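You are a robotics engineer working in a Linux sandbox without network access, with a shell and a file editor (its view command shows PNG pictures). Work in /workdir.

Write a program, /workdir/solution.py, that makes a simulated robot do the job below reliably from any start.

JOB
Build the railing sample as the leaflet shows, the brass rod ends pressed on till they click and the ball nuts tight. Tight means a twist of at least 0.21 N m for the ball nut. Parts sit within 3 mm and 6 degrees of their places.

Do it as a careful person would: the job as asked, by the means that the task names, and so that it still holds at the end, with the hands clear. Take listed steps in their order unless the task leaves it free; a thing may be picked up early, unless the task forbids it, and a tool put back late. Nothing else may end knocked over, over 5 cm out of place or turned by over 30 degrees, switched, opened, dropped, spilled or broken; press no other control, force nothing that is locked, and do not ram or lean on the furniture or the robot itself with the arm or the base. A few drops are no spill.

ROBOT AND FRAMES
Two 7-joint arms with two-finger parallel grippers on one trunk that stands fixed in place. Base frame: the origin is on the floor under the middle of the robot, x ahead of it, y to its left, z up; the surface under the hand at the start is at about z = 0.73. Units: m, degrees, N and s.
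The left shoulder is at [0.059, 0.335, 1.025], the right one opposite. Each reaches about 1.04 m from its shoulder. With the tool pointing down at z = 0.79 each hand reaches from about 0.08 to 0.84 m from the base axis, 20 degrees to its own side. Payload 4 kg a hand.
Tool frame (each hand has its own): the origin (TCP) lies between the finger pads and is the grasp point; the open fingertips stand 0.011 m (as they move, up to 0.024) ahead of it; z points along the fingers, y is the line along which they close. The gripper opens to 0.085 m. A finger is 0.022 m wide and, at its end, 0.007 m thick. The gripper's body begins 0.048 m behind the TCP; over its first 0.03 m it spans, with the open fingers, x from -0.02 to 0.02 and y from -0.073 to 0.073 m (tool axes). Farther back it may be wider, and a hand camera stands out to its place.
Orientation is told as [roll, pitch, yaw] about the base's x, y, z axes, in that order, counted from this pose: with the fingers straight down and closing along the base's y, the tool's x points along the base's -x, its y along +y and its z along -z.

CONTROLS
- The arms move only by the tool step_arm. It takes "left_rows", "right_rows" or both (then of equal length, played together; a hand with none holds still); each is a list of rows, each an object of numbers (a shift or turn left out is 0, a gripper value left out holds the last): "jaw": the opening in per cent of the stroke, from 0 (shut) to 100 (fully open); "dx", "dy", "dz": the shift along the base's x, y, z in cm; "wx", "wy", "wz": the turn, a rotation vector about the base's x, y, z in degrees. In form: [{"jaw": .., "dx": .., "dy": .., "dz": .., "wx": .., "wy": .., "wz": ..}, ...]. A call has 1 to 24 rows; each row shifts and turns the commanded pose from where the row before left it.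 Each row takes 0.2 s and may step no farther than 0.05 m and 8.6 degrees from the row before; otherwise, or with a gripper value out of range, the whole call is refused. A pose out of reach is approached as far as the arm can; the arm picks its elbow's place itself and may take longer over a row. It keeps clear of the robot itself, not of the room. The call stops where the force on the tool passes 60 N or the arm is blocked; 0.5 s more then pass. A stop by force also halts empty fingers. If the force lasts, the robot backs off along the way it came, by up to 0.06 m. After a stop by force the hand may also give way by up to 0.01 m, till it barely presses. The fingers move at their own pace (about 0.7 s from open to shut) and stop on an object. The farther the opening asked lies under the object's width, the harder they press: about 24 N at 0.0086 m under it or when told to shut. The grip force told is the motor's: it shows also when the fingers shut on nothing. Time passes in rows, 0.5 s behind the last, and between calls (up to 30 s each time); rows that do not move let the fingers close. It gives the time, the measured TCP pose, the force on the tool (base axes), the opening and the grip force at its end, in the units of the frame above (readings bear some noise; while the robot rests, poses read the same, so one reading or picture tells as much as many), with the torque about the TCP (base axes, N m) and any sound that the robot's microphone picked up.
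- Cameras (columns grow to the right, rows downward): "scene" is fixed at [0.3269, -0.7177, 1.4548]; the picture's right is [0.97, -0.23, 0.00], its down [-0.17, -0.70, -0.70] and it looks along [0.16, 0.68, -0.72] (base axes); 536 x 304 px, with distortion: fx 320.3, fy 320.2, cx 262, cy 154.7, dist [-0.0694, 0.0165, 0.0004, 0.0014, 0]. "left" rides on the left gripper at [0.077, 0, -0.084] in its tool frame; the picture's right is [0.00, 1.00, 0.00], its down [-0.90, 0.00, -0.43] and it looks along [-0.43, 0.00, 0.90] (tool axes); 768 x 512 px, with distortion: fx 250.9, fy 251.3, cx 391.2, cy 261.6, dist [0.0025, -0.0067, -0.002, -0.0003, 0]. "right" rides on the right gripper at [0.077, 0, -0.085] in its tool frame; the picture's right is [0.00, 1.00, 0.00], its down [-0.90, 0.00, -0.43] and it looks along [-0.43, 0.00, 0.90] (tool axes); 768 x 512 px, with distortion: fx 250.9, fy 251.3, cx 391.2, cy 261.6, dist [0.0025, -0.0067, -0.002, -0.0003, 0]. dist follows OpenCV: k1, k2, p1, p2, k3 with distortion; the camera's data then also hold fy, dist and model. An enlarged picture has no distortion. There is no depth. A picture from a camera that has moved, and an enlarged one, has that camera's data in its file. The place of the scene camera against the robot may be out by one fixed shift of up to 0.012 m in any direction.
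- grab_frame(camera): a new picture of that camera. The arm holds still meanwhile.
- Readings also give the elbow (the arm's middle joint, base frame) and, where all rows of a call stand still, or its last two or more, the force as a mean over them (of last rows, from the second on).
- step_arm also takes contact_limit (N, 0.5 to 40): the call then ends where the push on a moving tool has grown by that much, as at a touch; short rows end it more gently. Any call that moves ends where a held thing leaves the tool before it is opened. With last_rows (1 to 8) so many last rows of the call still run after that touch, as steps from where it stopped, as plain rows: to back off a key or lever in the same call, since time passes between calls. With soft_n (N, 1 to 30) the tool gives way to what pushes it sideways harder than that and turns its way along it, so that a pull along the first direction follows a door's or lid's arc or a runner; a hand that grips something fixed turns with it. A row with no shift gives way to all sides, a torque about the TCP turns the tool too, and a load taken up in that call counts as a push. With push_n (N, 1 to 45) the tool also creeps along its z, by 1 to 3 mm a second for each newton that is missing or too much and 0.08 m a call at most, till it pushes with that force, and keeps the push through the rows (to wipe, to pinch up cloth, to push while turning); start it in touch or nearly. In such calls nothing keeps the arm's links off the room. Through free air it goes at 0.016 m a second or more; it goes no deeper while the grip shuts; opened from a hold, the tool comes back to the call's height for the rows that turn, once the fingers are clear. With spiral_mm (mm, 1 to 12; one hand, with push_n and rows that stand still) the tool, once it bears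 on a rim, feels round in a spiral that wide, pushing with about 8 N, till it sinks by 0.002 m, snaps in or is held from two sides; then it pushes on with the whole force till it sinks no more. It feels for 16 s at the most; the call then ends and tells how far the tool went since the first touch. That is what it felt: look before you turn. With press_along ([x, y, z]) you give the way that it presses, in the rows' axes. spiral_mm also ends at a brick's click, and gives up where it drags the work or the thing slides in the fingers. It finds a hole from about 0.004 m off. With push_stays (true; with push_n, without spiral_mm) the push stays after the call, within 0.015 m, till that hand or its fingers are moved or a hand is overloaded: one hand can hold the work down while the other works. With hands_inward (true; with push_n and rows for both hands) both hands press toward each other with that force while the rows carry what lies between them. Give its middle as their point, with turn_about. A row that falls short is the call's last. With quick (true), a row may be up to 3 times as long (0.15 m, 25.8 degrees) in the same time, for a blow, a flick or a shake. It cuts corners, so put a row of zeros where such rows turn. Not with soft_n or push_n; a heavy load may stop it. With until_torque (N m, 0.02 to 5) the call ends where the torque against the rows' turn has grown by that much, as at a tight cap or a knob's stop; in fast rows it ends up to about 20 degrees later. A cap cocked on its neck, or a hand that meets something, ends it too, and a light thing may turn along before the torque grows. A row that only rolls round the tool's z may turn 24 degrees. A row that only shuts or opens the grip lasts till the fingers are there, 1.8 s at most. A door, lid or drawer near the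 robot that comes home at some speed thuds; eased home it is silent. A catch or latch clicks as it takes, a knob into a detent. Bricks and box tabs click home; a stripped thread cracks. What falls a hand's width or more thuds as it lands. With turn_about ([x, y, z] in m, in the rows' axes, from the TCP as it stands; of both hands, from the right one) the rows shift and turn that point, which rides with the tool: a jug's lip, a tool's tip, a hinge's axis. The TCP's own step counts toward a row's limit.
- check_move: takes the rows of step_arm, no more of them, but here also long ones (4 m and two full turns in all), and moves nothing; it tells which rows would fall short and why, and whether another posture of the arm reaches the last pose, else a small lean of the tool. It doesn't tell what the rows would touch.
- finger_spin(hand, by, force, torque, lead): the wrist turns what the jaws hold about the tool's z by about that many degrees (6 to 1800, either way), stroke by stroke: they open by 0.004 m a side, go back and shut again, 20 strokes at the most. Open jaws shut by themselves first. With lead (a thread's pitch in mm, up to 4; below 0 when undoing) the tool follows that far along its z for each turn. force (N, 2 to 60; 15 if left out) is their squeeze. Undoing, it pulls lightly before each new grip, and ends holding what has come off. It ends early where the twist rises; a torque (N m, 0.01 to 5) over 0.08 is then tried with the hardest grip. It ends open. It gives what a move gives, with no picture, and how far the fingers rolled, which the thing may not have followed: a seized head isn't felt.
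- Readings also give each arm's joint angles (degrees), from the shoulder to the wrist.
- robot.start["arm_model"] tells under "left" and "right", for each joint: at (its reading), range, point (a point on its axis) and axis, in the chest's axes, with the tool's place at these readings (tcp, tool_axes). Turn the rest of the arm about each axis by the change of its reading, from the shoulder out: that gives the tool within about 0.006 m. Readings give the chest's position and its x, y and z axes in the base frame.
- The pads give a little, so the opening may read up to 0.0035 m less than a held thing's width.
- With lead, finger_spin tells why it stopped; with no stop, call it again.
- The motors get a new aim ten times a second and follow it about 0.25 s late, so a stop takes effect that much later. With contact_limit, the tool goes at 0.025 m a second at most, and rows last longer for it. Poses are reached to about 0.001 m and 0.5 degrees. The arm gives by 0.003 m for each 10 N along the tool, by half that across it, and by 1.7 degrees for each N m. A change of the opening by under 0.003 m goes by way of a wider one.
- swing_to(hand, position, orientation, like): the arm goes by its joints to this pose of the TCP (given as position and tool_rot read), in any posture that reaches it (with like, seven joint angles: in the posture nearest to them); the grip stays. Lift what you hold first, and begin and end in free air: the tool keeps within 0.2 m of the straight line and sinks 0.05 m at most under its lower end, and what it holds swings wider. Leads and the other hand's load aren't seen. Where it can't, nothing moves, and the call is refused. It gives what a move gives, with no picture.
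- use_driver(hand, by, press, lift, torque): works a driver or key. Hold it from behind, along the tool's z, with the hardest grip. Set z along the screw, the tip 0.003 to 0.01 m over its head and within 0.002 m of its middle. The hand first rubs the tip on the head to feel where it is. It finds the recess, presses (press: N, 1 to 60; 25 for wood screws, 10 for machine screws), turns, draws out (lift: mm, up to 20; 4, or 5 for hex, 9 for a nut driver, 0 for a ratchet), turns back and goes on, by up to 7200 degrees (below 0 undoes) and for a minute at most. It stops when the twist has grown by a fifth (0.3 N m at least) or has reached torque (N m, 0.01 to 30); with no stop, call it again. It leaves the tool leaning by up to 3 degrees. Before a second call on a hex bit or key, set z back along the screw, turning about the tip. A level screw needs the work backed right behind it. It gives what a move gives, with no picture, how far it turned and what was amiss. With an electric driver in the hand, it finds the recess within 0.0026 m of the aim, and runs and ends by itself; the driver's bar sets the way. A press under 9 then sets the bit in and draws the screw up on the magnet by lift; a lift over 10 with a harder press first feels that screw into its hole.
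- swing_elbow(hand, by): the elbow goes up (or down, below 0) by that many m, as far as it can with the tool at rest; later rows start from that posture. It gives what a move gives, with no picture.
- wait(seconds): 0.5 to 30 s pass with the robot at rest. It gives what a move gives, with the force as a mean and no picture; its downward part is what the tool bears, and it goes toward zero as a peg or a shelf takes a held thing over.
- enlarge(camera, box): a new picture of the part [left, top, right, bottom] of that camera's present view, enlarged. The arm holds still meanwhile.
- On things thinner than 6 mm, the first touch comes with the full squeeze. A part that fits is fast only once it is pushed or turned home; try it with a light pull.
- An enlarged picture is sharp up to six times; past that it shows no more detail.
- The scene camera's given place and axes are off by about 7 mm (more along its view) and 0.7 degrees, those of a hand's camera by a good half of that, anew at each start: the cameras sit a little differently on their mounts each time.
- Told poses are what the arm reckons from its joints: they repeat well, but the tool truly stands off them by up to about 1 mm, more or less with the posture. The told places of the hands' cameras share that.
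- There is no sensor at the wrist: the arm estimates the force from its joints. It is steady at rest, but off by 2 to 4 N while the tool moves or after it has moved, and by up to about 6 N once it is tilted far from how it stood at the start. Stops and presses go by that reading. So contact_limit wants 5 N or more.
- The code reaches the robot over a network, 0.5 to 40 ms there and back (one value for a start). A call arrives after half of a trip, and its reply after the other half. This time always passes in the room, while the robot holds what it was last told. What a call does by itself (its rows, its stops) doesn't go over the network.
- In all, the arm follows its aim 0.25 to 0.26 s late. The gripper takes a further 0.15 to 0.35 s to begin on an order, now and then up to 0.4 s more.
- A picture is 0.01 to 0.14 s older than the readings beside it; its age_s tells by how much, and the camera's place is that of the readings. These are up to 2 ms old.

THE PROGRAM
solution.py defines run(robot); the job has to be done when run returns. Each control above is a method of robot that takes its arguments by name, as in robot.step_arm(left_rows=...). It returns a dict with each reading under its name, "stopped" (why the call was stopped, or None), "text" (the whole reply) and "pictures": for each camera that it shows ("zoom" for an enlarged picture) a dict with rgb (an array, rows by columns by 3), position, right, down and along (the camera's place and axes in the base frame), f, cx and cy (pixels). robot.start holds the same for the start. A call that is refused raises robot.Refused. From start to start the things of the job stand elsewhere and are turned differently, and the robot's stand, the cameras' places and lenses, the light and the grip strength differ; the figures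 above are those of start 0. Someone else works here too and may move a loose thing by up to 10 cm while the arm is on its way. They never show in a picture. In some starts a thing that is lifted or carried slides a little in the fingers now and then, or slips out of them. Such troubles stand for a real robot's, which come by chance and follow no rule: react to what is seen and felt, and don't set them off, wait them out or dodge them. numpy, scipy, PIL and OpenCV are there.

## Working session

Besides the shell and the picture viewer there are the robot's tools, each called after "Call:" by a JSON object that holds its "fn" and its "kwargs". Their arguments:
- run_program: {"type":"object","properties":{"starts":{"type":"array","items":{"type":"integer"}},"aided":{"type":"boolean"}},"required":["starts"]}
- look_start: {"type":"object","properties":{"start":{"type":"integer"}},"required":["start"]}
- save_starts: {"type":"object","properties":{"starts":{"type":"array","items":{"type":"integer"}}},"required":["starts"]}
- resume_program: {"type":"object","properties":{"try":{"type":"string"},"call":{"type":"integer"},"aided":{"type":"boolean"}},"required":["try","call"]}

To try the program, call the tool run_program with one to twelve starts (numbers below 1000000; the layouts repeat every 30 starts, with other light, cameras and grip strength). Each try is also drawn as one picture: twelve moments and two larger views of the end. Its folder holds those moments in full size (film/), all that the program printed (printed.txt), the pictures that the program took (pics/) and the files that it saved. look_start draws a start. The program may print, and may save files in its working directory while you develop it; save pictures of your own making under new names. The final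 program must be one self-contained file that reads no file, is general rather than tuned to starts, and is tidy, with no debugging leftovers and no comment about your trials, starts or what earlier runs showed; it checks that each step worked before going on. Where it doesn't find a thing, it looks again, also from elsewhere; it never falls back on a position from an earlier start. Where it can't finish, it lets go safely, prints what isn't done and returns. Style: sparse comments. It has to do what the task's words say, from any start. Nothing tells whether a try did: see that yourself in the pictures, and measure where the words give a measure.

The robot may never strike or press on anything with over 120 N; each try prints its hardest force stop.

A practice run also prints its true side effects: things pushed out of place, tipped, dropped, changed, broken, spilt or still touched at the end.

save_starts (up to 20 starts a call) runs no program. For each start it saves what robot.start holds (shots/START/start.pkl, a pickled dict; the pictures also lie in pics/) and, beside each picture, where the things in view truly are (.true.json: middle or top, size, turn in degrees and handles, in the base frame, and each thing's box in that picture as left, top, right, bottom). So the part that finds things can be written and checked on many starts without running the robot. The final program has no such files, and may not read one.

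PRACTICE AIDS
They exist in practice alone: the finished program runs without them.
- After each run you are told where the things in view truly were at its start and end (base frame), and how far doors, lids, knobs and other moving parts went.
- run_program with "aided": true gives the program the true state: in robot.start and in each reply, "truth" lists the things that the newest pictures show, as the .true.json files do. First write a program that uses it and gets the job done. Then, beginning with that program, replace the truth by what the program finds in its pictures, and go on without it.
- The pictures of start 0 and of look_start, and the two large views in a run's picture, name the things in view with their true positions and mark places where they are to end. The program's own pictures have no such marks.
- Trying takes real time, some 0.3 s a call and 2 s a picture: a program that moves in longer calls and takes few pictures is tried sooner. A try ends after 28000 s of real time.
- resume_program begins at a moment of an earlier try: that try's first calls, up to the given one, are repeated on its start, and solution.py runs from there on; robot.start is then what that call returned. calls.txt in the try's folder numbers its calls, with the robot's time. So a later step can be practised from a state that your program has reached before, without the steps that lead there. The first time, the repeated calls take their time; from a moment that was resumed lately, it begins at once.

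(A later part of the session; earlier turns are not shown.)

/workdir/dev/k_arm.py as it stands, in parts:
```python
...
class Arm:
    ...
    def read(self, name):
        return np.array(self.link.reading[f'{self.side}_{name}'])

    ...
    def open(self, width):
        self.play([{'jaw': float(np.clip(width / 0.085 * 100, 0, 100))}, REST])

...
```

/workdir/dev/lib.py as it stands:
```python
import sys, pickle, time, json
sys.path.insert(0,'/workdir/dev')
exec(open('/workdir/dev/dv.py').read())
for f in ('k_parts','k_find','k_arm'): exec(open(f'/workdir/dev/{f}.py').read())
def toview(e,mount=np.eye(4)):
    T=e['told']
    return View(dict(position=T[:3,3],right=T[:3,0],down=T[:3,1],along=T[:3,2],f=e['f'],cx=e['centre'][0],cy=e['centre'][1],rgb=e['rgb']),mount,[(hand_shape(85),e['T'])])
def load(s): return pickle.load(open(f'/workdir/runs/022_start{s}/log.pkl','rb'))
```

```bash
cd /workdir/dev && cat dv.py mont.py par.sh t_cal2.py p13.py; cat ../runs/022_start3/printed.txt | head -40; ls ../runs/022_start3 ../runs/022_start3/pics | head -70; cat ../runs/022_start3/calls.txt | head -50
```

```text
import sys, pickle, time
sys.path.insert(0,'/workdir/dev')
from mont import mont
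for f in ('k_kin','k_vis'): exec(open(f'/workdir/dev/{f}.py').read())
np.set_printoptions(precision=3,suppress=True,linewidth=180)
def draw(view,items,crop=None,count=600):
    im=view.rgb[:,:,::-1].copy(); im=(255*(im/255.)**0.75).astype('u1')
    k=1
    if crop is not None:
        uv=view.project(crop); lo,hi=uv.min(0),uv.max(0); c=(lo+hi)/2; h=max((hi-lo)[0]/1.5,(hi-lo)[1])*0.6
        k=256/h; o=c-[1.5*h,h]
        im=cv2.warpAffine(im,np.array([[k,0,-o[0]*k],[0,k,-o[1]*k]]),(768,512),flags=cv2.INTER_CUBIC)
    else: o=np.zeros(2)
    for shape,T in items:
        p,n,_=view.outline(shape,T,count)
        for u in (view.project(apply(T,p))-o)*k: cv2.circle(im,tuple(np.round(u*16).astype(int).tolist()),12,(0,255,0),-1,cv2.LINE_AA,4)
    return im
def verts(S): return np.vstack([S.marks.reshape(-1,3)]+S.bodies)
def locate_on(S,points):
    """for every point: two vertex indices and a fraction (dev only)"""
    Vv=verts(S); nm=len(S.marks)
    pairs=[np.arange(2*nm).reshape(-1,2)]+S._hulls
    P=np.vstack(pairs); a,b=Vv[P[:,0]],Vv[P[:,1]]; d=b-a
    t=np.clip(np.einsum('nsk,sk->ns',points[:,None]-a,d)/np.maximum((d*d).sum(1),1e-14),0,1)
    e=np.linalg.norm(a+t[...,None]*d-points[:,None],axis=2); k=e.argmin(1)
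    return P[k],t[np.arange(len(k)),k]
def hulls(S,eye):
    off=2*len(S.marks); out=[]
    for body in S.bodies:
        ahead = unit(body.mean(axis=0) - eye)
        side = unit(np.cross(ahead, np.eye(3)[np.argmin(np.abs(ahead))]))
        rays = (body - eye) @ np.array([side, np.cross(ahead, side), ahead]).T
        h = cv2.convexHull((1000 * rays[:, :2] / rays[:, 2:]).astype(np.float32), returnPoints=False).ravel()+off
        out.append(np.c_[h,np.roll(h,-1)]); off+=len(body)
    S._hulls=out
def fitdims(views,make,dims,model,sigma,reaches,dsig=2.0,count=700):
    names=list(dims); d0=np.array([dims[n] for n in names],float); n=len(sigma)
    sig=np.r_[sigma,np.ones(len(d0))*dsig]; x=np.zeros(len(sig))
    for reach in reaches:
        d=d0+(x*sig)[n:]; S=make(**dict(zip(names,d))); V0=verts(S)
        dV=np.array([(verts(make(**dict(zip(names,d+e*0.01))))-V0)/0.01 for e in np.eye(len(d))])
        Ts,Cs=model((x*sig)[:n]); M=[]
        if np.ndim(Ts)==2: Ts=[Ts]*len(views)
        for v,c,T in zip(views,Cs,Ts):
            v.T=c; m=v.match(S,T,reach,count); hulls(S,apply(inv(T),v.eye)); M.append(m+locate_on(S,m[0])+(v.scale(apply(T,S.middle))*reach/4,))
        wt=np.concatenate([m[3] for m in M])
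        def mis(x):
            Ts,Cs=model((x*sig)[:n]); Vv=V0+np.einsum('d,dvk->vk',d0+(x*sig)[n:]-d,dV)
            if np.ndim(Ts)==2: Ts=[Ts]*len(views)
            return np.concatenate([((v.pixels(apply(inv(c)@T,Vv[P[:,0]]*(1-t[:,None])+Vv[P[:,1]]*t[:,None]))*nr).sum(1)-tg)/s for v,c,T,(p,nr,tg,w,P,t,s) in zip(views,Cs,Ts,M)])
        r=mis(x); J=np.array([(mis(x+e)-r)/1e-3 for e in 1e-3*np.eye(len(x))]).T; st=np.zeros(len(x))
        for k in range(8):
            w=0.3*wt/(1+(r+J@st)**2/(9 if k<2 else 1))**(1 if k<5 else 2)
            st=-np.linalg.solve(J.T@(w[:,None]*J)+np.eye(len(x)),J.T@(w*r)+x)
        x=x+st
    return (x*sig)[:n],dict(zip(names,np.round(d0+(x*sig)[n:],2).tolist())),float((wt*(np.abs(r+J@st)<1.5)).mean())
import sys,cv2,numpy as np,os
def mont(files,out,cols=2,scale=1.0,flip=False):
    ims=[]
    for f in files:
        im=cv2.imread(f) if isinstance(f,str) else f
        if flip: im=im[::-1,::-1].copy()
        im=cv2.resize(im,(int(768*scale),int(768*scale*im.shape[0]/im.shape[1])),interpolation=cv2.INTER_AREA)
        if isinstance(f,str): cv2.putText(im,os.path.basename(f)[:-4],(5,16),0,0.5,(0,255,255),1)
        ims.append(im)
    h=max(i.shape[0] for i in ims)
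    ims=[np.pad(i,((0,h-i.shape[0]),(0,0),(0,0))) for i in ims]
    while len(ims)%cols: ims.append(np.zeros_like(ims[0]))
    cv2.imwrite(out,np.vstack([np.hstack(ims[i:i+cols]) for i in range(0,len(ims),cols)]))
if __name__=='__main__':
    mont(sys.argv[4:],'/workdir/pics/m.png',int(sys.argv[1]),float(sys.argv[2]),sys.argv[3]=='f')
export OMP_NUM_THREADS=1 OPENBLAS_NUM_THREADS=1
(python3 $1 0 1 2 3 4 > /tmp/a.txt 2>&1 &  python3 $1 5 6 7 8 9 > /tmp/b.txt 2>&1; wait); cat /tmp/a.txt /tmp/b.txt
exec(open('/workdir/dev/lib.py').read())
out={}
for s in range(10):
    d=load(s); P=d['P']; res={}
    for side in ('left','right'):
        V=[toview(e) for e in d['log'] if e['side']==side and e['tag'] in ('cal0','cal1','cal2','cal3','sur0','sur1')]
        e=[e for e in d['log'] if e['side']==side and e['tag']=='fingers'][0]; F=toview(e); F.blockers=[]
        t0=time.process_time()
        m,T,q=calibrate(V,F,e['T'],pose(P))
        print(s,side,'mount',(m[:3,3]/MM).round(2),np.degrees(rotvec(m[:3,:3])).round(2),'P',(T[:3,3]/MM).round(2),np.degrees(rotvec(T[:3,:3])).round(2),'q',round(q,2),round(time.process_time()-t0,1))
        res[side]=(m,T)
    out[s]=res
pickle.dump(out,open('/workdir/dev/cal.pkl','wb'))
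def run(robot):
    link = Link(robot); L, R = Arm(link, 'left'), Arm(link, 'right')
    def yaw(): return [(t['yaw'], t['centre'][2]) for t in robot.grab_frame(camera='right')['truth'] if t['name'] == 'ball nut' and t['centre'][2] > .9]
    print(yaw())
    R.open(0.05); R.play([{'wz': 20}] * 4)
    for jaw in (0.05, 0, 0.05, 0):
        R.open(jaw); out = []
        for k in range(12):
            R.play([{'wz': -5}] + [REST] * 3); out.append(float(R.read('wrist_torque')[2]))
        print(jaw, out, np.mean(out[2:]).round(3), yaw(), R.read('grasp_force'))
        R.open(0.05); R.play([{'wz': 20}] * 3)
    R.open(0); out = []
    for k in range(16):
        R.play([{'wz': 3}] + [REST] * 3); out.append((float(R.read('wrist_torque')[2]), yaw()[0][0]))
    print('undo', out)
    R.open(0.05); R.play([{'wz': -16}] * 3); out = []
    for k in range(16):
        R.play([{'wz': 3}] + [REST] * 3); out.append(float(R.read('wrist_torque')[2]))
    print('undo, open', out)
    R.open(0); out = []
    for k in range(20):
        R.play([{'wz': -3}] + [REST] * 3); out.append((float(R.read('wrist_torque')[2]), yaw()[0][0]))
    print('redo', out)
    R.open(0.05); R.play([{'wz': 20}] * 3); out = []
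    for k in range(20):
        R.play([{'wz': -3}] + [REST] * 3); out.append(float(R.read('wrist_torque')[2]))
    print('redo, open', out)
cpu 2 MB 173
../runs/022_start3:
calls.txt
film
film.png
log.pkl
pics
printed.txt
solution.py

../runs/022_start3/pics:
000_left.json
000_left.png
000_right.json
000_right.png
000_scene.json
000_scene.png
005_zoom.json
005_zoom.png
006_scene.json
006_scene.png
008_zoom.json
008_zoom.png
011_zoom.json
011_zoom.png
013_zoom.json
013_zoom.png
017_zoom.json
017_zoom.png
019_zoom.json
019_zoom.png
021_zoom.json
021_zoom.png
024_zoom.json
024_zoom.png
025_zoom.json
025_zoom.png
029_zoom.json
029_zoom.png
030_scene.json
030_scene.png
032_zoom.json
032_zoom.png
035_zoom.json
035_zoom.png
037_zoom.json
037_zoom.png
041_zoom.json
041_zoom.png
043_zoom.json
043_zoom.png
045_zoom.json
045_zoom.png
048_zoom.json
048_zoom.png
049_zoom.json
049_zoom.png
1 5.7 s step_arm
2 7.8 s step_arm
3 9.2 s step_arm
4 9.2 s enlarge
5 9.2 s grab_frame
6 12.6 s step_arm
7 12.6 s enlarge
8 16.0 s step_arm
9 16.0 s enlarge
10 19.4 s step_arm
11 19.4 s enlarge
12 24.7 s step_arm
13 25.4 s step_arm
14 25.4 s enlarge
15 27.4 s step_arm
16 27.4 s enlarge
17 29.4 s step_arm
18 29.4 s enlarge
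19 31.4 s step_arm
20 31.4 s enlarge
21 31.4 s enlarge
22 33.6 s step_arm
23 38.0 s step_arm
24 38.0 s enlarge
25 38.0 s grab_frame
26 41.4 s step_arm
27 41.4 s enlarge
28 44.7 s step_arm
29 44.7 s enlarge
30 48.1 s step_arm
31 48.1 s enlarge
32 53.5 s step_arm
33 54.2 s step_arm
34 54.2 s enlarge
35 56.2 s step_arm
36 56.2 s enlarge
37 58.2 s step_arm
38 58.2 s enlarge
39 60.2 s step_arm
40 60.2 s enlarge
41 60.2 s enlarge
```

```bash
cd /workdir && cat > dev/t_all.py <<'E'
exec(open('/workdir/dev/lib.py').read())
ims=[]
for s in range(10):
    im=cv2.imread(f'/workdir/runs/022_start{s}/pics/000_scene.png') 
    if im is None:
        import glob; im=cv2.imread(sorted(glob.glob(f'/workdir/runs/022_start{s}/pics/*scene.png'))[0])
    ims.append(im[:, 100:500])
m=np.vstack([np.hstack(ims[i:i+4]+[ims[0]*0]*(4-len(ims[i:i+4]))) for i in (0,4,8)])
cv2.imwrite('/tmp/all.png',m)
for s in range(10):
    d=load(s); P=d['P']; print(s,P.round(3),[ (t['name'].split()[-1],(np.array(t['centre'])[:2]-P[:2]).round(2).tolist()) for t in d['log'][9]['truth'] if 'rod'!=t['name'].split()[-1] and 'washer' not in t['name']])
E
python dev/t_all.py
```

```text
0 [0.43  0.01  0.754] [('post', [-0.08, -0.04]), ('cover', [0.1, 0.12]), ('neck', [-0.15, -0.39]), ('post', [0.1, 0.01]), ('cover', [0.12, 0.37]), ('neck', [-0.2, -0.08]), ('handrail', [-0.14, -0.0]), ('nut', [0.16, -0.15]), ('nut', [0.03, -0.32]), ('end', [-0.14, -0.23]), ('end', [0.18, -0.31])]
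1 [0.527 0.06  0.754] [('post', [0.01, -0.38]), ('cover', [0.09, 0.22]), ('neck', [0.08, -0.08]), ('post', [-0.13, -0.32]), ('cover', [0.11, 0.34]), ('neck', [0.14, 0.04]), ('handrail', [-0.17, -0.01]), ('nut', [0.17, -0.03]), ('nut', [0.14, -0.12]), ('end', [-0.16, -0.37]), ('end', [0.16, -0.23])]
2 [0.576 0.01  0.754] [('post', [0.16, -0.1]), ('cover', [0.13, 0.39]), ('neck', [0.12, 0.03]), ('post', [0.08, -0.27]), ('cover', [0.12, 0.17]), ('neck', [-0.18, -0.39]), ('handrail', [-0.14, 0.0]), ('nut', [0.15, -0.39]), ('nut', [-0.05, -0.38]), ('end', [0.12, -0.05]), ('end', [0.01, -0.3])]
3 [0.483 0.058 0.754] [('post', [0.02, -0.58]), ('cover', [0.09, 0.12]), ('neck', [0.14, -0.24]), ('post', [-0.14, -0.3]), ('cover', [0.13, 0.27]), ('neck', [0.1, -0.34]), ('handrail', [-0.19, 0.19]), ('nut', [0.09, -0.12]), ('nut', [-0.13, -0.42]), ('end', [0.06, -0.28]), ('end', [-0.05, -0.41])]
4 [0.428 0.005 0.754] [('post', [-0.05, -0.4]), ('cover', [0.11, 0.03]), ('neck', [-0.2, -0.2]), ('post', [0.01, -0.33]), ('cover', [0.1, 0.12]), ('neck', [0.08, -0.07]), ('handrail', [-0.13, 0.04]), ('nut', [-0.19, -0.25]), ('nut', [0.28, -0.31]), ('end', [0.01, -0.42]), ('end', [0.04, -0.24])]
5 [0.526 0.109 0.754] [('post', [0.22, -0.27]), ('cover', [0.18, 0.34]), ('neck', [0.09, -0.33]), ('post', [0.18, -0.36]), ('cover', [0.14, 0.22]), ('neck', [0.16, -0.03]), ('handrail', [-0.12, 0.04]), ('nut', [-0.05, -0.4]), ('nut', [-0.16, -0.37]), ('end', [0.02, -0.41]), ('end', [-0.09, -0.3])]
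6 [0.573 0.058 0.754] [('post', [-0.1, -0.29]), ('cover', [0.12, 0.11]), ('neck', [0.08, -0.27]), ('post', [0.12, -0.13]), ('cover', [0.1, 0.26]), ('neck', [0.13, -0.39]), ('handrail', [-0.11, -0.05]), ('nut', [0.09, -0.03]), ('nut', [0.18, -0.32]), ('end', [-0.2, -0.37]), ('end', [-0.2, -0.17])]
7 [0.529 0.058 0.754] [('post', [-0.11, -0.21]), ('cover', [-0.16, 0.12]), ('neck', [-0.18, -0.19]), ('post', [0.11, -0.39]), ('cover', [0.15, 0.36]), ('neck', [0.01, -0.32]), ('handrail', [0.1, 0.0]), ('nut', [0.2, -0.29]), ('nut', [-0.19, -0.31]), ('end', [-0.07, -0.06]), ('end', [0.17, -0.19])]
8 [0.427 0.062 0.754] [('post', [-0.2, -0.26]), ('cover', [0.1, 0.31]), ('neck', [0.11, 0.06]), ('post', [0.12, -0.12]), ('cover', [0.09, 0.4]), ('neck', [-0.15, -0.19]), ('handrail', [-0.14, -0.0]), ('nut', [0.09, -0.38]), ('nut', [-0.2, -0.34]), ('end', [-0.07, 0.06]), ('end', [-0.19, -0.2])]
9 [ 0.524 -0.094  0.754] [('post', [-0.09, -0.38]), ('cover', [0.2, 0.32]), ('neck', [0.16, -0.32]), ('post', [0.12, -0.11]), ('cover', [0.14, 0.01]), ('neck', [-0.07, -0.14]), ('handrail', [-0.14, 0.0]), ('nut', [-0.15, -0.36]), ('nut', [0.03, -0.3]), ('end', [-0.09, 0.01]), ('end', [-0.19, -0.3])]
```

View /tmp/all.png

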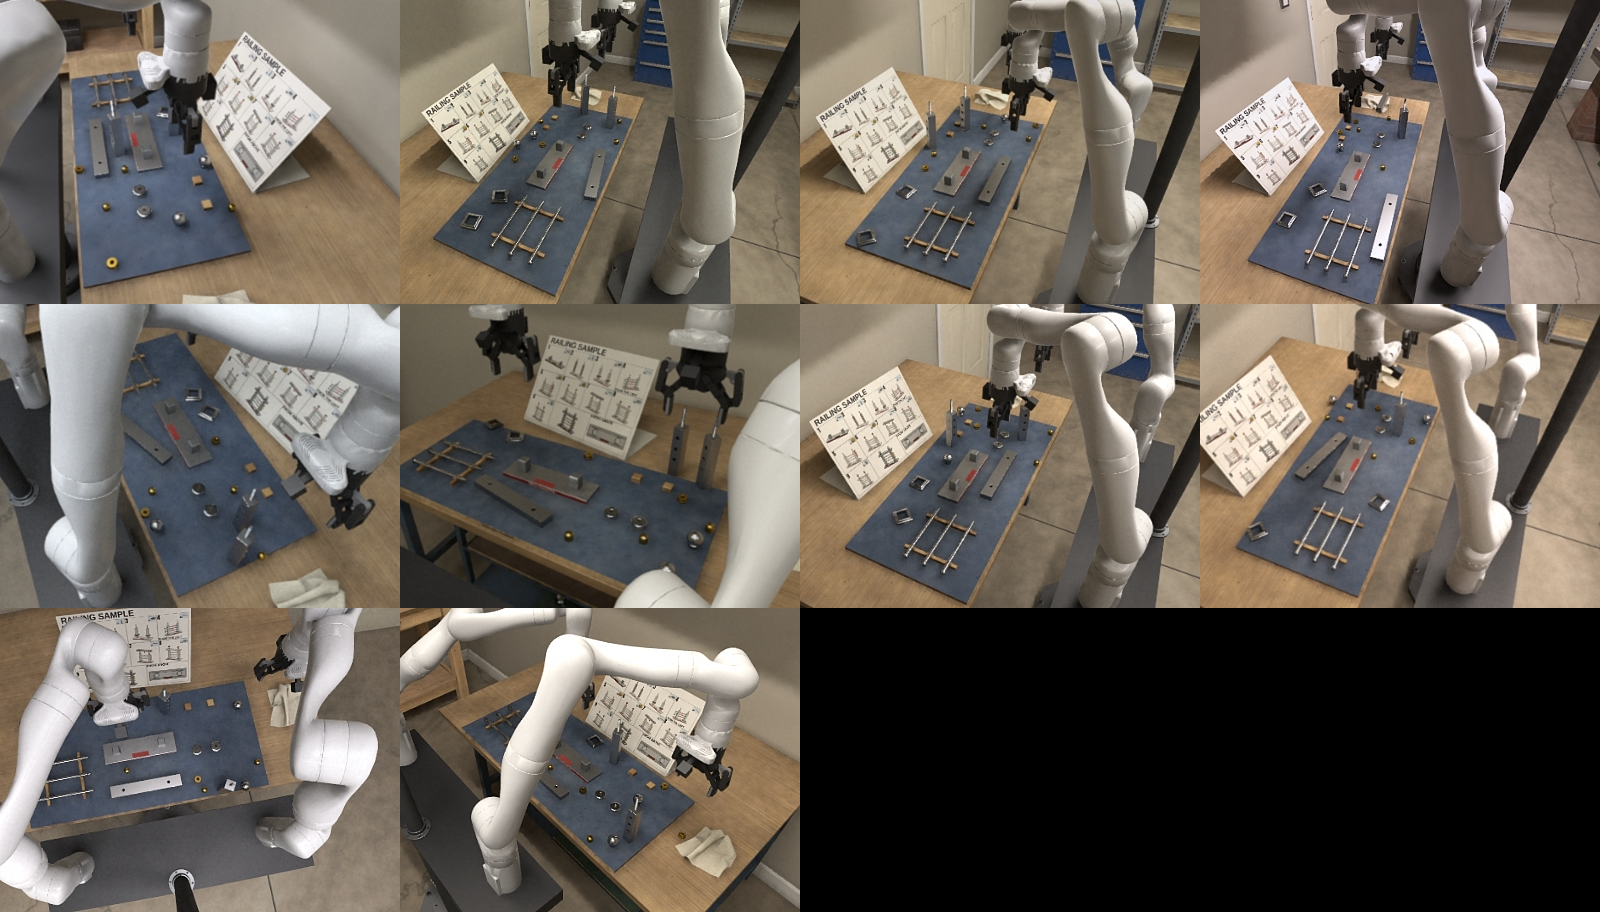

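```bash
cd /workdir/runs && for r in 017 018 019 020; do echo "## $r"; cut -c1-330 ${r}_start1/printed.txt | grep -v TRUTH | head -24; done; tail -32 020_start1/solution.py | head -40
```

```text
## 017
[ 42.  40.  33.  21.   6.  -9. -19. -13.   2.  17.  30.  39.]
grip r t 245.6 p [0.3715, -0.3105, 0.7689] rot [0.1, -30.0, 179.8] F [0.0, 0.0, -2.4] T [0.04, 0.05, -0.06] op 0.0201 26.2 []
[ 5.99998489e+01  3.68342328e-07 -9.01732048e+01]
back l t 258.8 p [0.5286, 0.1782, 0.8569] rot [-0.3, -20.0, -90.0] F [-1.5, 3.0, -0.1] T [-0.19, 0.0, 0.23] op 0.0 16.1 ["stopped in row 6 (left hand): the force on the tool changed by as much as was asked; the commanded pose now lies on the row's line, as far along as th"]
touch r t 261.5 p [0.5287, -0.0636, 0.848] rot [-0.1, 60.2, -90.2] F [0.5, -2.3, -4.5] T [0.18, 0.04, 0.22] op 0.0201 25.8 []
0.1787 -0.0627 [-1.7, 6.1, -0.3] [0.1, -4.9, -5.2] ['heard: snap']
0.1789 -0.0624 [-1.5, 6.8, -0.3] [-0.8, -6.2, -5.1] []
0.1788 -0.0624 [-1.1, 8.3, 0.4] [-0.2, -7.5, -4.3] []
0.1788 -0.0624 [-1.4, 9.9, 0.5] [0.0, -8.9, -2.7] []
0.1787 -0.0624 [-1.5, 11.8, 0.2] [0.2, -10.8, -4.1] []
0.1787 -0.0623 [-2.2, 13.1, 0.7] [-1.0, -12.9, -1.7] []
0.1787 -0.0619 [-2.3, 14.4, 1.1] [-2.1, -13.8, -2.3] []
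0.1786 -0.0615 [-2.8, 15.4, 1.4] [-2.0, -13.4, -1.6] []
eased r t 271.8 p [0.5288, -0.0625, 0.8481] rot [0.0, 60.4, -90.2] F [-1.9, 1.6, -4.3] T [0.35, -0.02, -0.15] op 0.0201 25.6 []
[-90. -90. -90.  18.  51.  52.  46.  28.  19.  48.  18. -90.]
grip r t 286.2 p [0.6842, -0.1659, 0.7687] rot [-0.1, -29.8, -30.2] F [1.0, -0.1, -2.2] T [0.0, -0.04, -0.01] op 0.0201 25.8 []
[ 60.20016804   0.24142652 -90.05796816]
back l t 299.9 p [0.5283, 0.1784, 0.8234] rot [0.0, -19.7, -90.0] F [-0.2, 2.6, 0.4] T [0.0, 0.09, -0.05] op 0.0 15.7 ["stopped in row 6 (left hand): the force on the tool changed by as much as was asked; the commanded pose now lies on the row's line, as far along as th"]
touch r t 302.7 p [0.5305, -0.0685, 0.817] rot [-0.4, 60.1, -90.5] F [-0.1, -0.4, -1.8] T [0.01, 0.06, 0.12] op 0.0201 25.0 ["stopped in row 11 (right hand): the force on the tool changed by as much as was asked; the commanded pose now lies on the row's line, as far along as "]
0.1817 -0.0685 [-1.6, 2.6, 0.4] [-0.5, -2.9, -2.7] []
0.1817 -0.0684 [-2.5, 4.9, 1.3] [0.7, -4.2, -2.7] []
0.1817 -0.0684 [-2.0, 6.4, 0.9] [1.1, -5.3, -2.1] []
0.1816 -0.0684 [-2.2, 8.2, 1.3] [0.9, -5.1, -2.3] []
0.1818 -0.0681 [-3.4, 9.5, 1.6] [0.6, -8.6, -2.6] []
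## 018
n0 2
grip r t 335.4 p [0.6084, -0.0249, 0.7674] rot [-0.5, 0.3, 150.2] F [1.9, 0.7, 0.3] T [0.11, 0.16, -0.26] op 0.0252 26.0 []
down, left -0.0002 r t 345.2 p [0.5299, -0.02, 0.9292] rot [-0.7, 0.5, 150.2] F [-2.9, 1.4, 2.5] T [-0.34, -0.06, 0.08] op 0.0252 25.4 []
n1 3
grip r t 359.4 p [0.6623, 0.0948, 0.7683] rot [0.0, -15.1, 59.9] F [0.4, -0.1, -2.3] T [0.12, -0.16, -0.15] op 0.0252 25.5 []
down, left 0.0507 r t 367.7 p [0.5265, 0.1395, 0.981] rot [0.0, -15.1, 59.9] F [-2.3, -0.3, -3.1] T [0.24, -0.39, -0.2] op 0.0252 25.0 ["stopped in row 5 (right hand): the force on the tool changed by as much as was asked; the commanded pose now lies on the row's line, as far along as t"]
spiral, left -0.0003 r t 382.5 p [0.5247, 0.1346, 0.93] rot [-0.3, -16.9, 59.4] F [0.0, 0.4, -2.0] T [0.33, -0.12, -0.15] op 0.0252 25.3 ['the right tool went since the first touch: [-0.0018, -0.004, -0.0014]', 'stopped in row 2 (right hand): it sank and bears again, or is held from two sides; the commanded pose is now the measu
rail 2
grip r t 395.0 p [0.3578, 0.0467, 0.7666] rot [-0.1, -0.1, 98.8] F [1.0, 0.8, -1.3] T [-0.05, 0.25, 0.14] op 0.0401 25.5 []
down, left -0.0005 r t 404.6 p [0.5284, 0.0602, 0.9427] rot [-0.2, -0.1, 89.5] F [-0.4, 0.9, 0.9] T [-0.04, -0.07, -0.03] op 0.0401 26.1 []
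w0 9
grip r t 417.9 p [0.4825, -0.14, 0.7728] rot [0.1, -0.3, 119.8] F [0.3, 0.6, -2.5] T [-0.09, 0.12, -0.02] op 0.0357 25.5 []
down, left -0.0005 r t 426.8 p [0.5289, -0.0206, 0.9609] rot [0.0, -0.4, 119.8] F [-0.4, 0.6, 3.2] T [-0.17, -0.06, 0.02] op 0.0357 25.3 []
w1 12
grip r t 439.5 p [0.4831, -0.2095, 0.7739] rot [0.0, 0.1, 150.0] F [0.3, 0.8, -1.8] T [-0.05, 0.04, 0.02] op 0.0357 25.4 []
down, left -0.0006 r t 449.6 p [0.5297, 0.1405, 0.9619] rot [0.0, 0.5, -165.0] F [-1.3, 2.0, 1.7] T [-0.26, -0.17, -0.01] op 0.0357 25.8 []
b0 12
grip r t 462.8 p [0.6636, -0.0557, 0.779] rot [-0.1, 0.1, -179.9] F [-0.7, -2.9, 0.2] T [0.65, -0.15, 0.01] op 0.0333 25.7 []
down, left 0.0065 r t 471.1 p [0.5291, -0.0199, 0.9917] rot [-0.1, 0.2, -179.9] F [-0.9, -0.4, -1.3] T [0.15, 0.0, -0.07] op 0.0333 25.4 ["stopped in row 4 (right hand): the force on the tool changed by as much as was asked; the commanded pose now lies on the row's line, as far along as t"]
spin r t 535.8 p [0.5279, -0.0195, 0.9898] rot [0.5, 0.6, 39.4] F [-1.4, 0.0, -2.4] T [-0.16, -0.08, -0.15] op 0.049 0.1 ['fingers rolled: 860.0', 'strokes: 6']
['fingers rolled: 860.0', 'strokes: 6']
spin r t 596.5 p [0.5283, -0.0202, 0.9882] rot [0.0, 0.1, 39.3] F [1.2, 0.1, -2.4] T [0.22, 0.24, -0.18] op 0.049 0.1 ['fingers rolled: 720.0', 'strokes: 5']
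['fingers rolled: 720.0', 'strokes: 5']
spin r t 663.1 p [0.5283, -0.0202, 0.9865] rot [-0.4, -0.9, -154.8] F [0.7, -1.2, -3.5] T [0.17, 0.32, -0.19] op 0.049 0.1 ['fingers rolled: 605.0', 'strokes: 6', 'stopped: the twist at the wrist rose to the torque asked for']
## 019
[-0.05 -0.13 -0.2 ] [] [1.000e-01 1.500e+00 1.799e+02]
[(178.9, -0.1), (177.9, -0.2), (176.9, -0.31), (175.9, -0.2), (174.9, -0.17), (173.9, -0.2), (172.9, -0.23), (171.9, -0.26), (171.0, -0.25), (170.1, -0.22), (167.0, -0.24), (164.1, -0.26), (161.0, -0.18), (158.1, -0.1), (154.8, -0.12), (152.1, -0.2), (149.0, -0.23), (145.9, -0.19), (142.7, -0.15), (139.9, -0.11), (137.0, -0.09),
## 020
[ 0.664 -0.049  0.763]
grip r t 493.5 p [0.6646, -0.049, 0.7792] rot [0.3, 0.1, -179.9] F [-0.7, 0.9, -4.7] T [-0.08, -0.12, 0.08] op 0.0333 25.7 []
down r t 501.9 p [0.5291, -0.0199, 0.9914] rot [0.1, 0.5, 180.0] F [-0.1, 0.9, -0.2] T [-0.01, -0.02, 0.0] op 0.0326 26.0 ["stopped in row 4 (right hand): the force on the tool changed by as much as was asked; the commanded pose now lies on the row's line, as far along as t"]
[(-113.0, 0.976)] ["right joints allow a turn about the tool's z of: [160.0, -230.0]"]
0 504.5 -137.4 [ 0.5286 -0.0197  0.9912] [-1.7 -2.8 -2.7] [ 0.4  -0.08  0.03] None [(115.0, 0.975)]
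1 518.0 -134.2 [ 0.5282 -0.0196  0.989 ] [ 0.5 -0.9 -0.3] [ 0.14  0.23 -0.16] None [(145.0, 0.974)]
2 531.7 -134.1 [ 0.5283 -0.0195  0.9889] [ 0.3 -0.5 -0.6] [ 0.2   0.06 -0.08] None [(176.0, 0.973)]
3 545.2 -138.3 [ 0.5287 -0.0196  0.9869] [0.7 2.7 0.8] [-0.1   0.23 -0.19] None [(-154.0, 0.972)]
4 558.4 -138.1 [ 0.5286 -0.0197  0.9854] [-0.6  1.7  0.3] [-0.26  0.08 -0.09] None [(-124.0, 0.971)]
5 571.6 -137.7 [ 0.5287 -0.0199  0.9834] [-0.7 -0.4 -1.4] [ 0.07 -0.13 -0.28] None [(-93.0, 0.969)]
spin r t 622.3 p [0.5283, -0.02, 0.983] rot [0.5, -0.5, -179.1] F [0.6, -0.2, -1.9] T [0.13, 0.13, -0.02] op 0.0479 0.1 ['fingers rolled: 394.0', 'strokes: 5', 'stopped: the twist at the wrist rose to the torque asked for']
[(-136.0, 0.968)]
[ 0.15  0.39 -0.07] [(-136.0, 0.968)] [   0.5   -0.5 -179. ]
[(-179.8, 0.01, -137.0), (179.4, 0.07, -137.0), (178.3, 0.15, -137.0), (177.4, 0.14, -138.0), (176.4, 0.23, -138.0), (175.3, 0.11, -138.0), (174.6, 0.19, -139.0), (173.6, 0.12, -139.0), (169.7, 0.12, -141.0), (165.7, 0.16, -144.0), (161.4, 0.15, -144.0), (157.3, 0.04, -144.0), (153.4, -0.05, -144.0), (149.1, -0.02, -144.0), (145
def up(T, z): return shifted(T, [0, 0, z])
P = np.array([0.5287, 0.060, 0.754])
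PTS = np.vstack([apply(pose(P), SHAPES['plate'].cloud)] + [apply(pose(P + [0, y, 0]), SHAPES['post'].cloud) for y in (.08, -.08)] +
                [rect(0.3, 0.5, 0.775, 0.5)[0] - [x, y, 0] for x in np.arange(0, .6, .02) for y in np.arange(0, 1, .02)])
def run(robot):
    link = Link(robot); L, R = Arm(link, 'left'), Arm(link, 'right')
    def nuts(): return [t for t in robot.grab_frame(camera='right')['truth'] if t['name'] == 'ball nut']
    c = np.array(min(nuts(), key=lambda t: t['centre'][1])['centre']); print(c)
    R.shift([0, 0, .05])
    G = pose([c[0], c[1], .742 + .014 + fingertip(.034)], aim(180))
    R.travel([[up(G, .07), G]], PTS); R.open(.05); R.settle(up(G, .03)); R.line(G, step=0.005, contact_limit=8); R.open(0); brief(R, 'grip')
    R.shift([0, 0, .26]); D = pose([P[0], P[1] - .08, G[2, 3] - .742 + .947], aim(180)); R.line(up(D, .04)); R.settle(up(D, .013))
    R.line(D, step=0.004, contact_limit=8); brief(R, 'down')
    def yaw(): return [(t['yaw'], t['centre'][2]) for t in nuts() if t['centre'][2] > .9]
    print(yaw(), [l for l in link.reading['text'].split('\n') if 'allow' in l])
    def roll(a, dz=0.0):
        n = int(np.ceil(abs(a) / 23)); return [{'wz': -a / n, 'dz': dz / n}] * n
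    for k in range(6):
        q7 = R.read('joint angles')[6]
        if k:
            R.play([{'jaw': 50}] + roll(330 * 1.0 * -1) + [{'jaw': 0}])
        a = 330 if k else 165 + q7
        r = R.play(roll(a, -0.125 * a / 360), until_torque=0.25); print(k, r['t'], R.read('joint angles')[6], R.read('position'), R.read('wrist_force'), R.read('wrist_torque'), r['stopped'], yaw())
        if r['stopped']: break
    for k in range(3):
        r = link.call('finger_spin', hand='right', by=1440, force=15, torque=0.3, lead=1.25); brief(R, 'spin'); print(yaw())
        if 'twist' in r['text']: break
    R.open(0); R.play([REST] * 3); print(R.read('wrist_torque'), yaw(), R.read('tool_rot'))
    out = []
    for k in range(22):
        r = R.play([{'wz': -1.0 if k < 8 else -4.0}, REST, REST, REST]); out.append((float(R.read('tool_rot')[2]), float(R.read('wrist_torque')[2]), yaw()[0][0], *[l for l in r['text'].split('\n') if 'heard' in l]))
    print(out)
```

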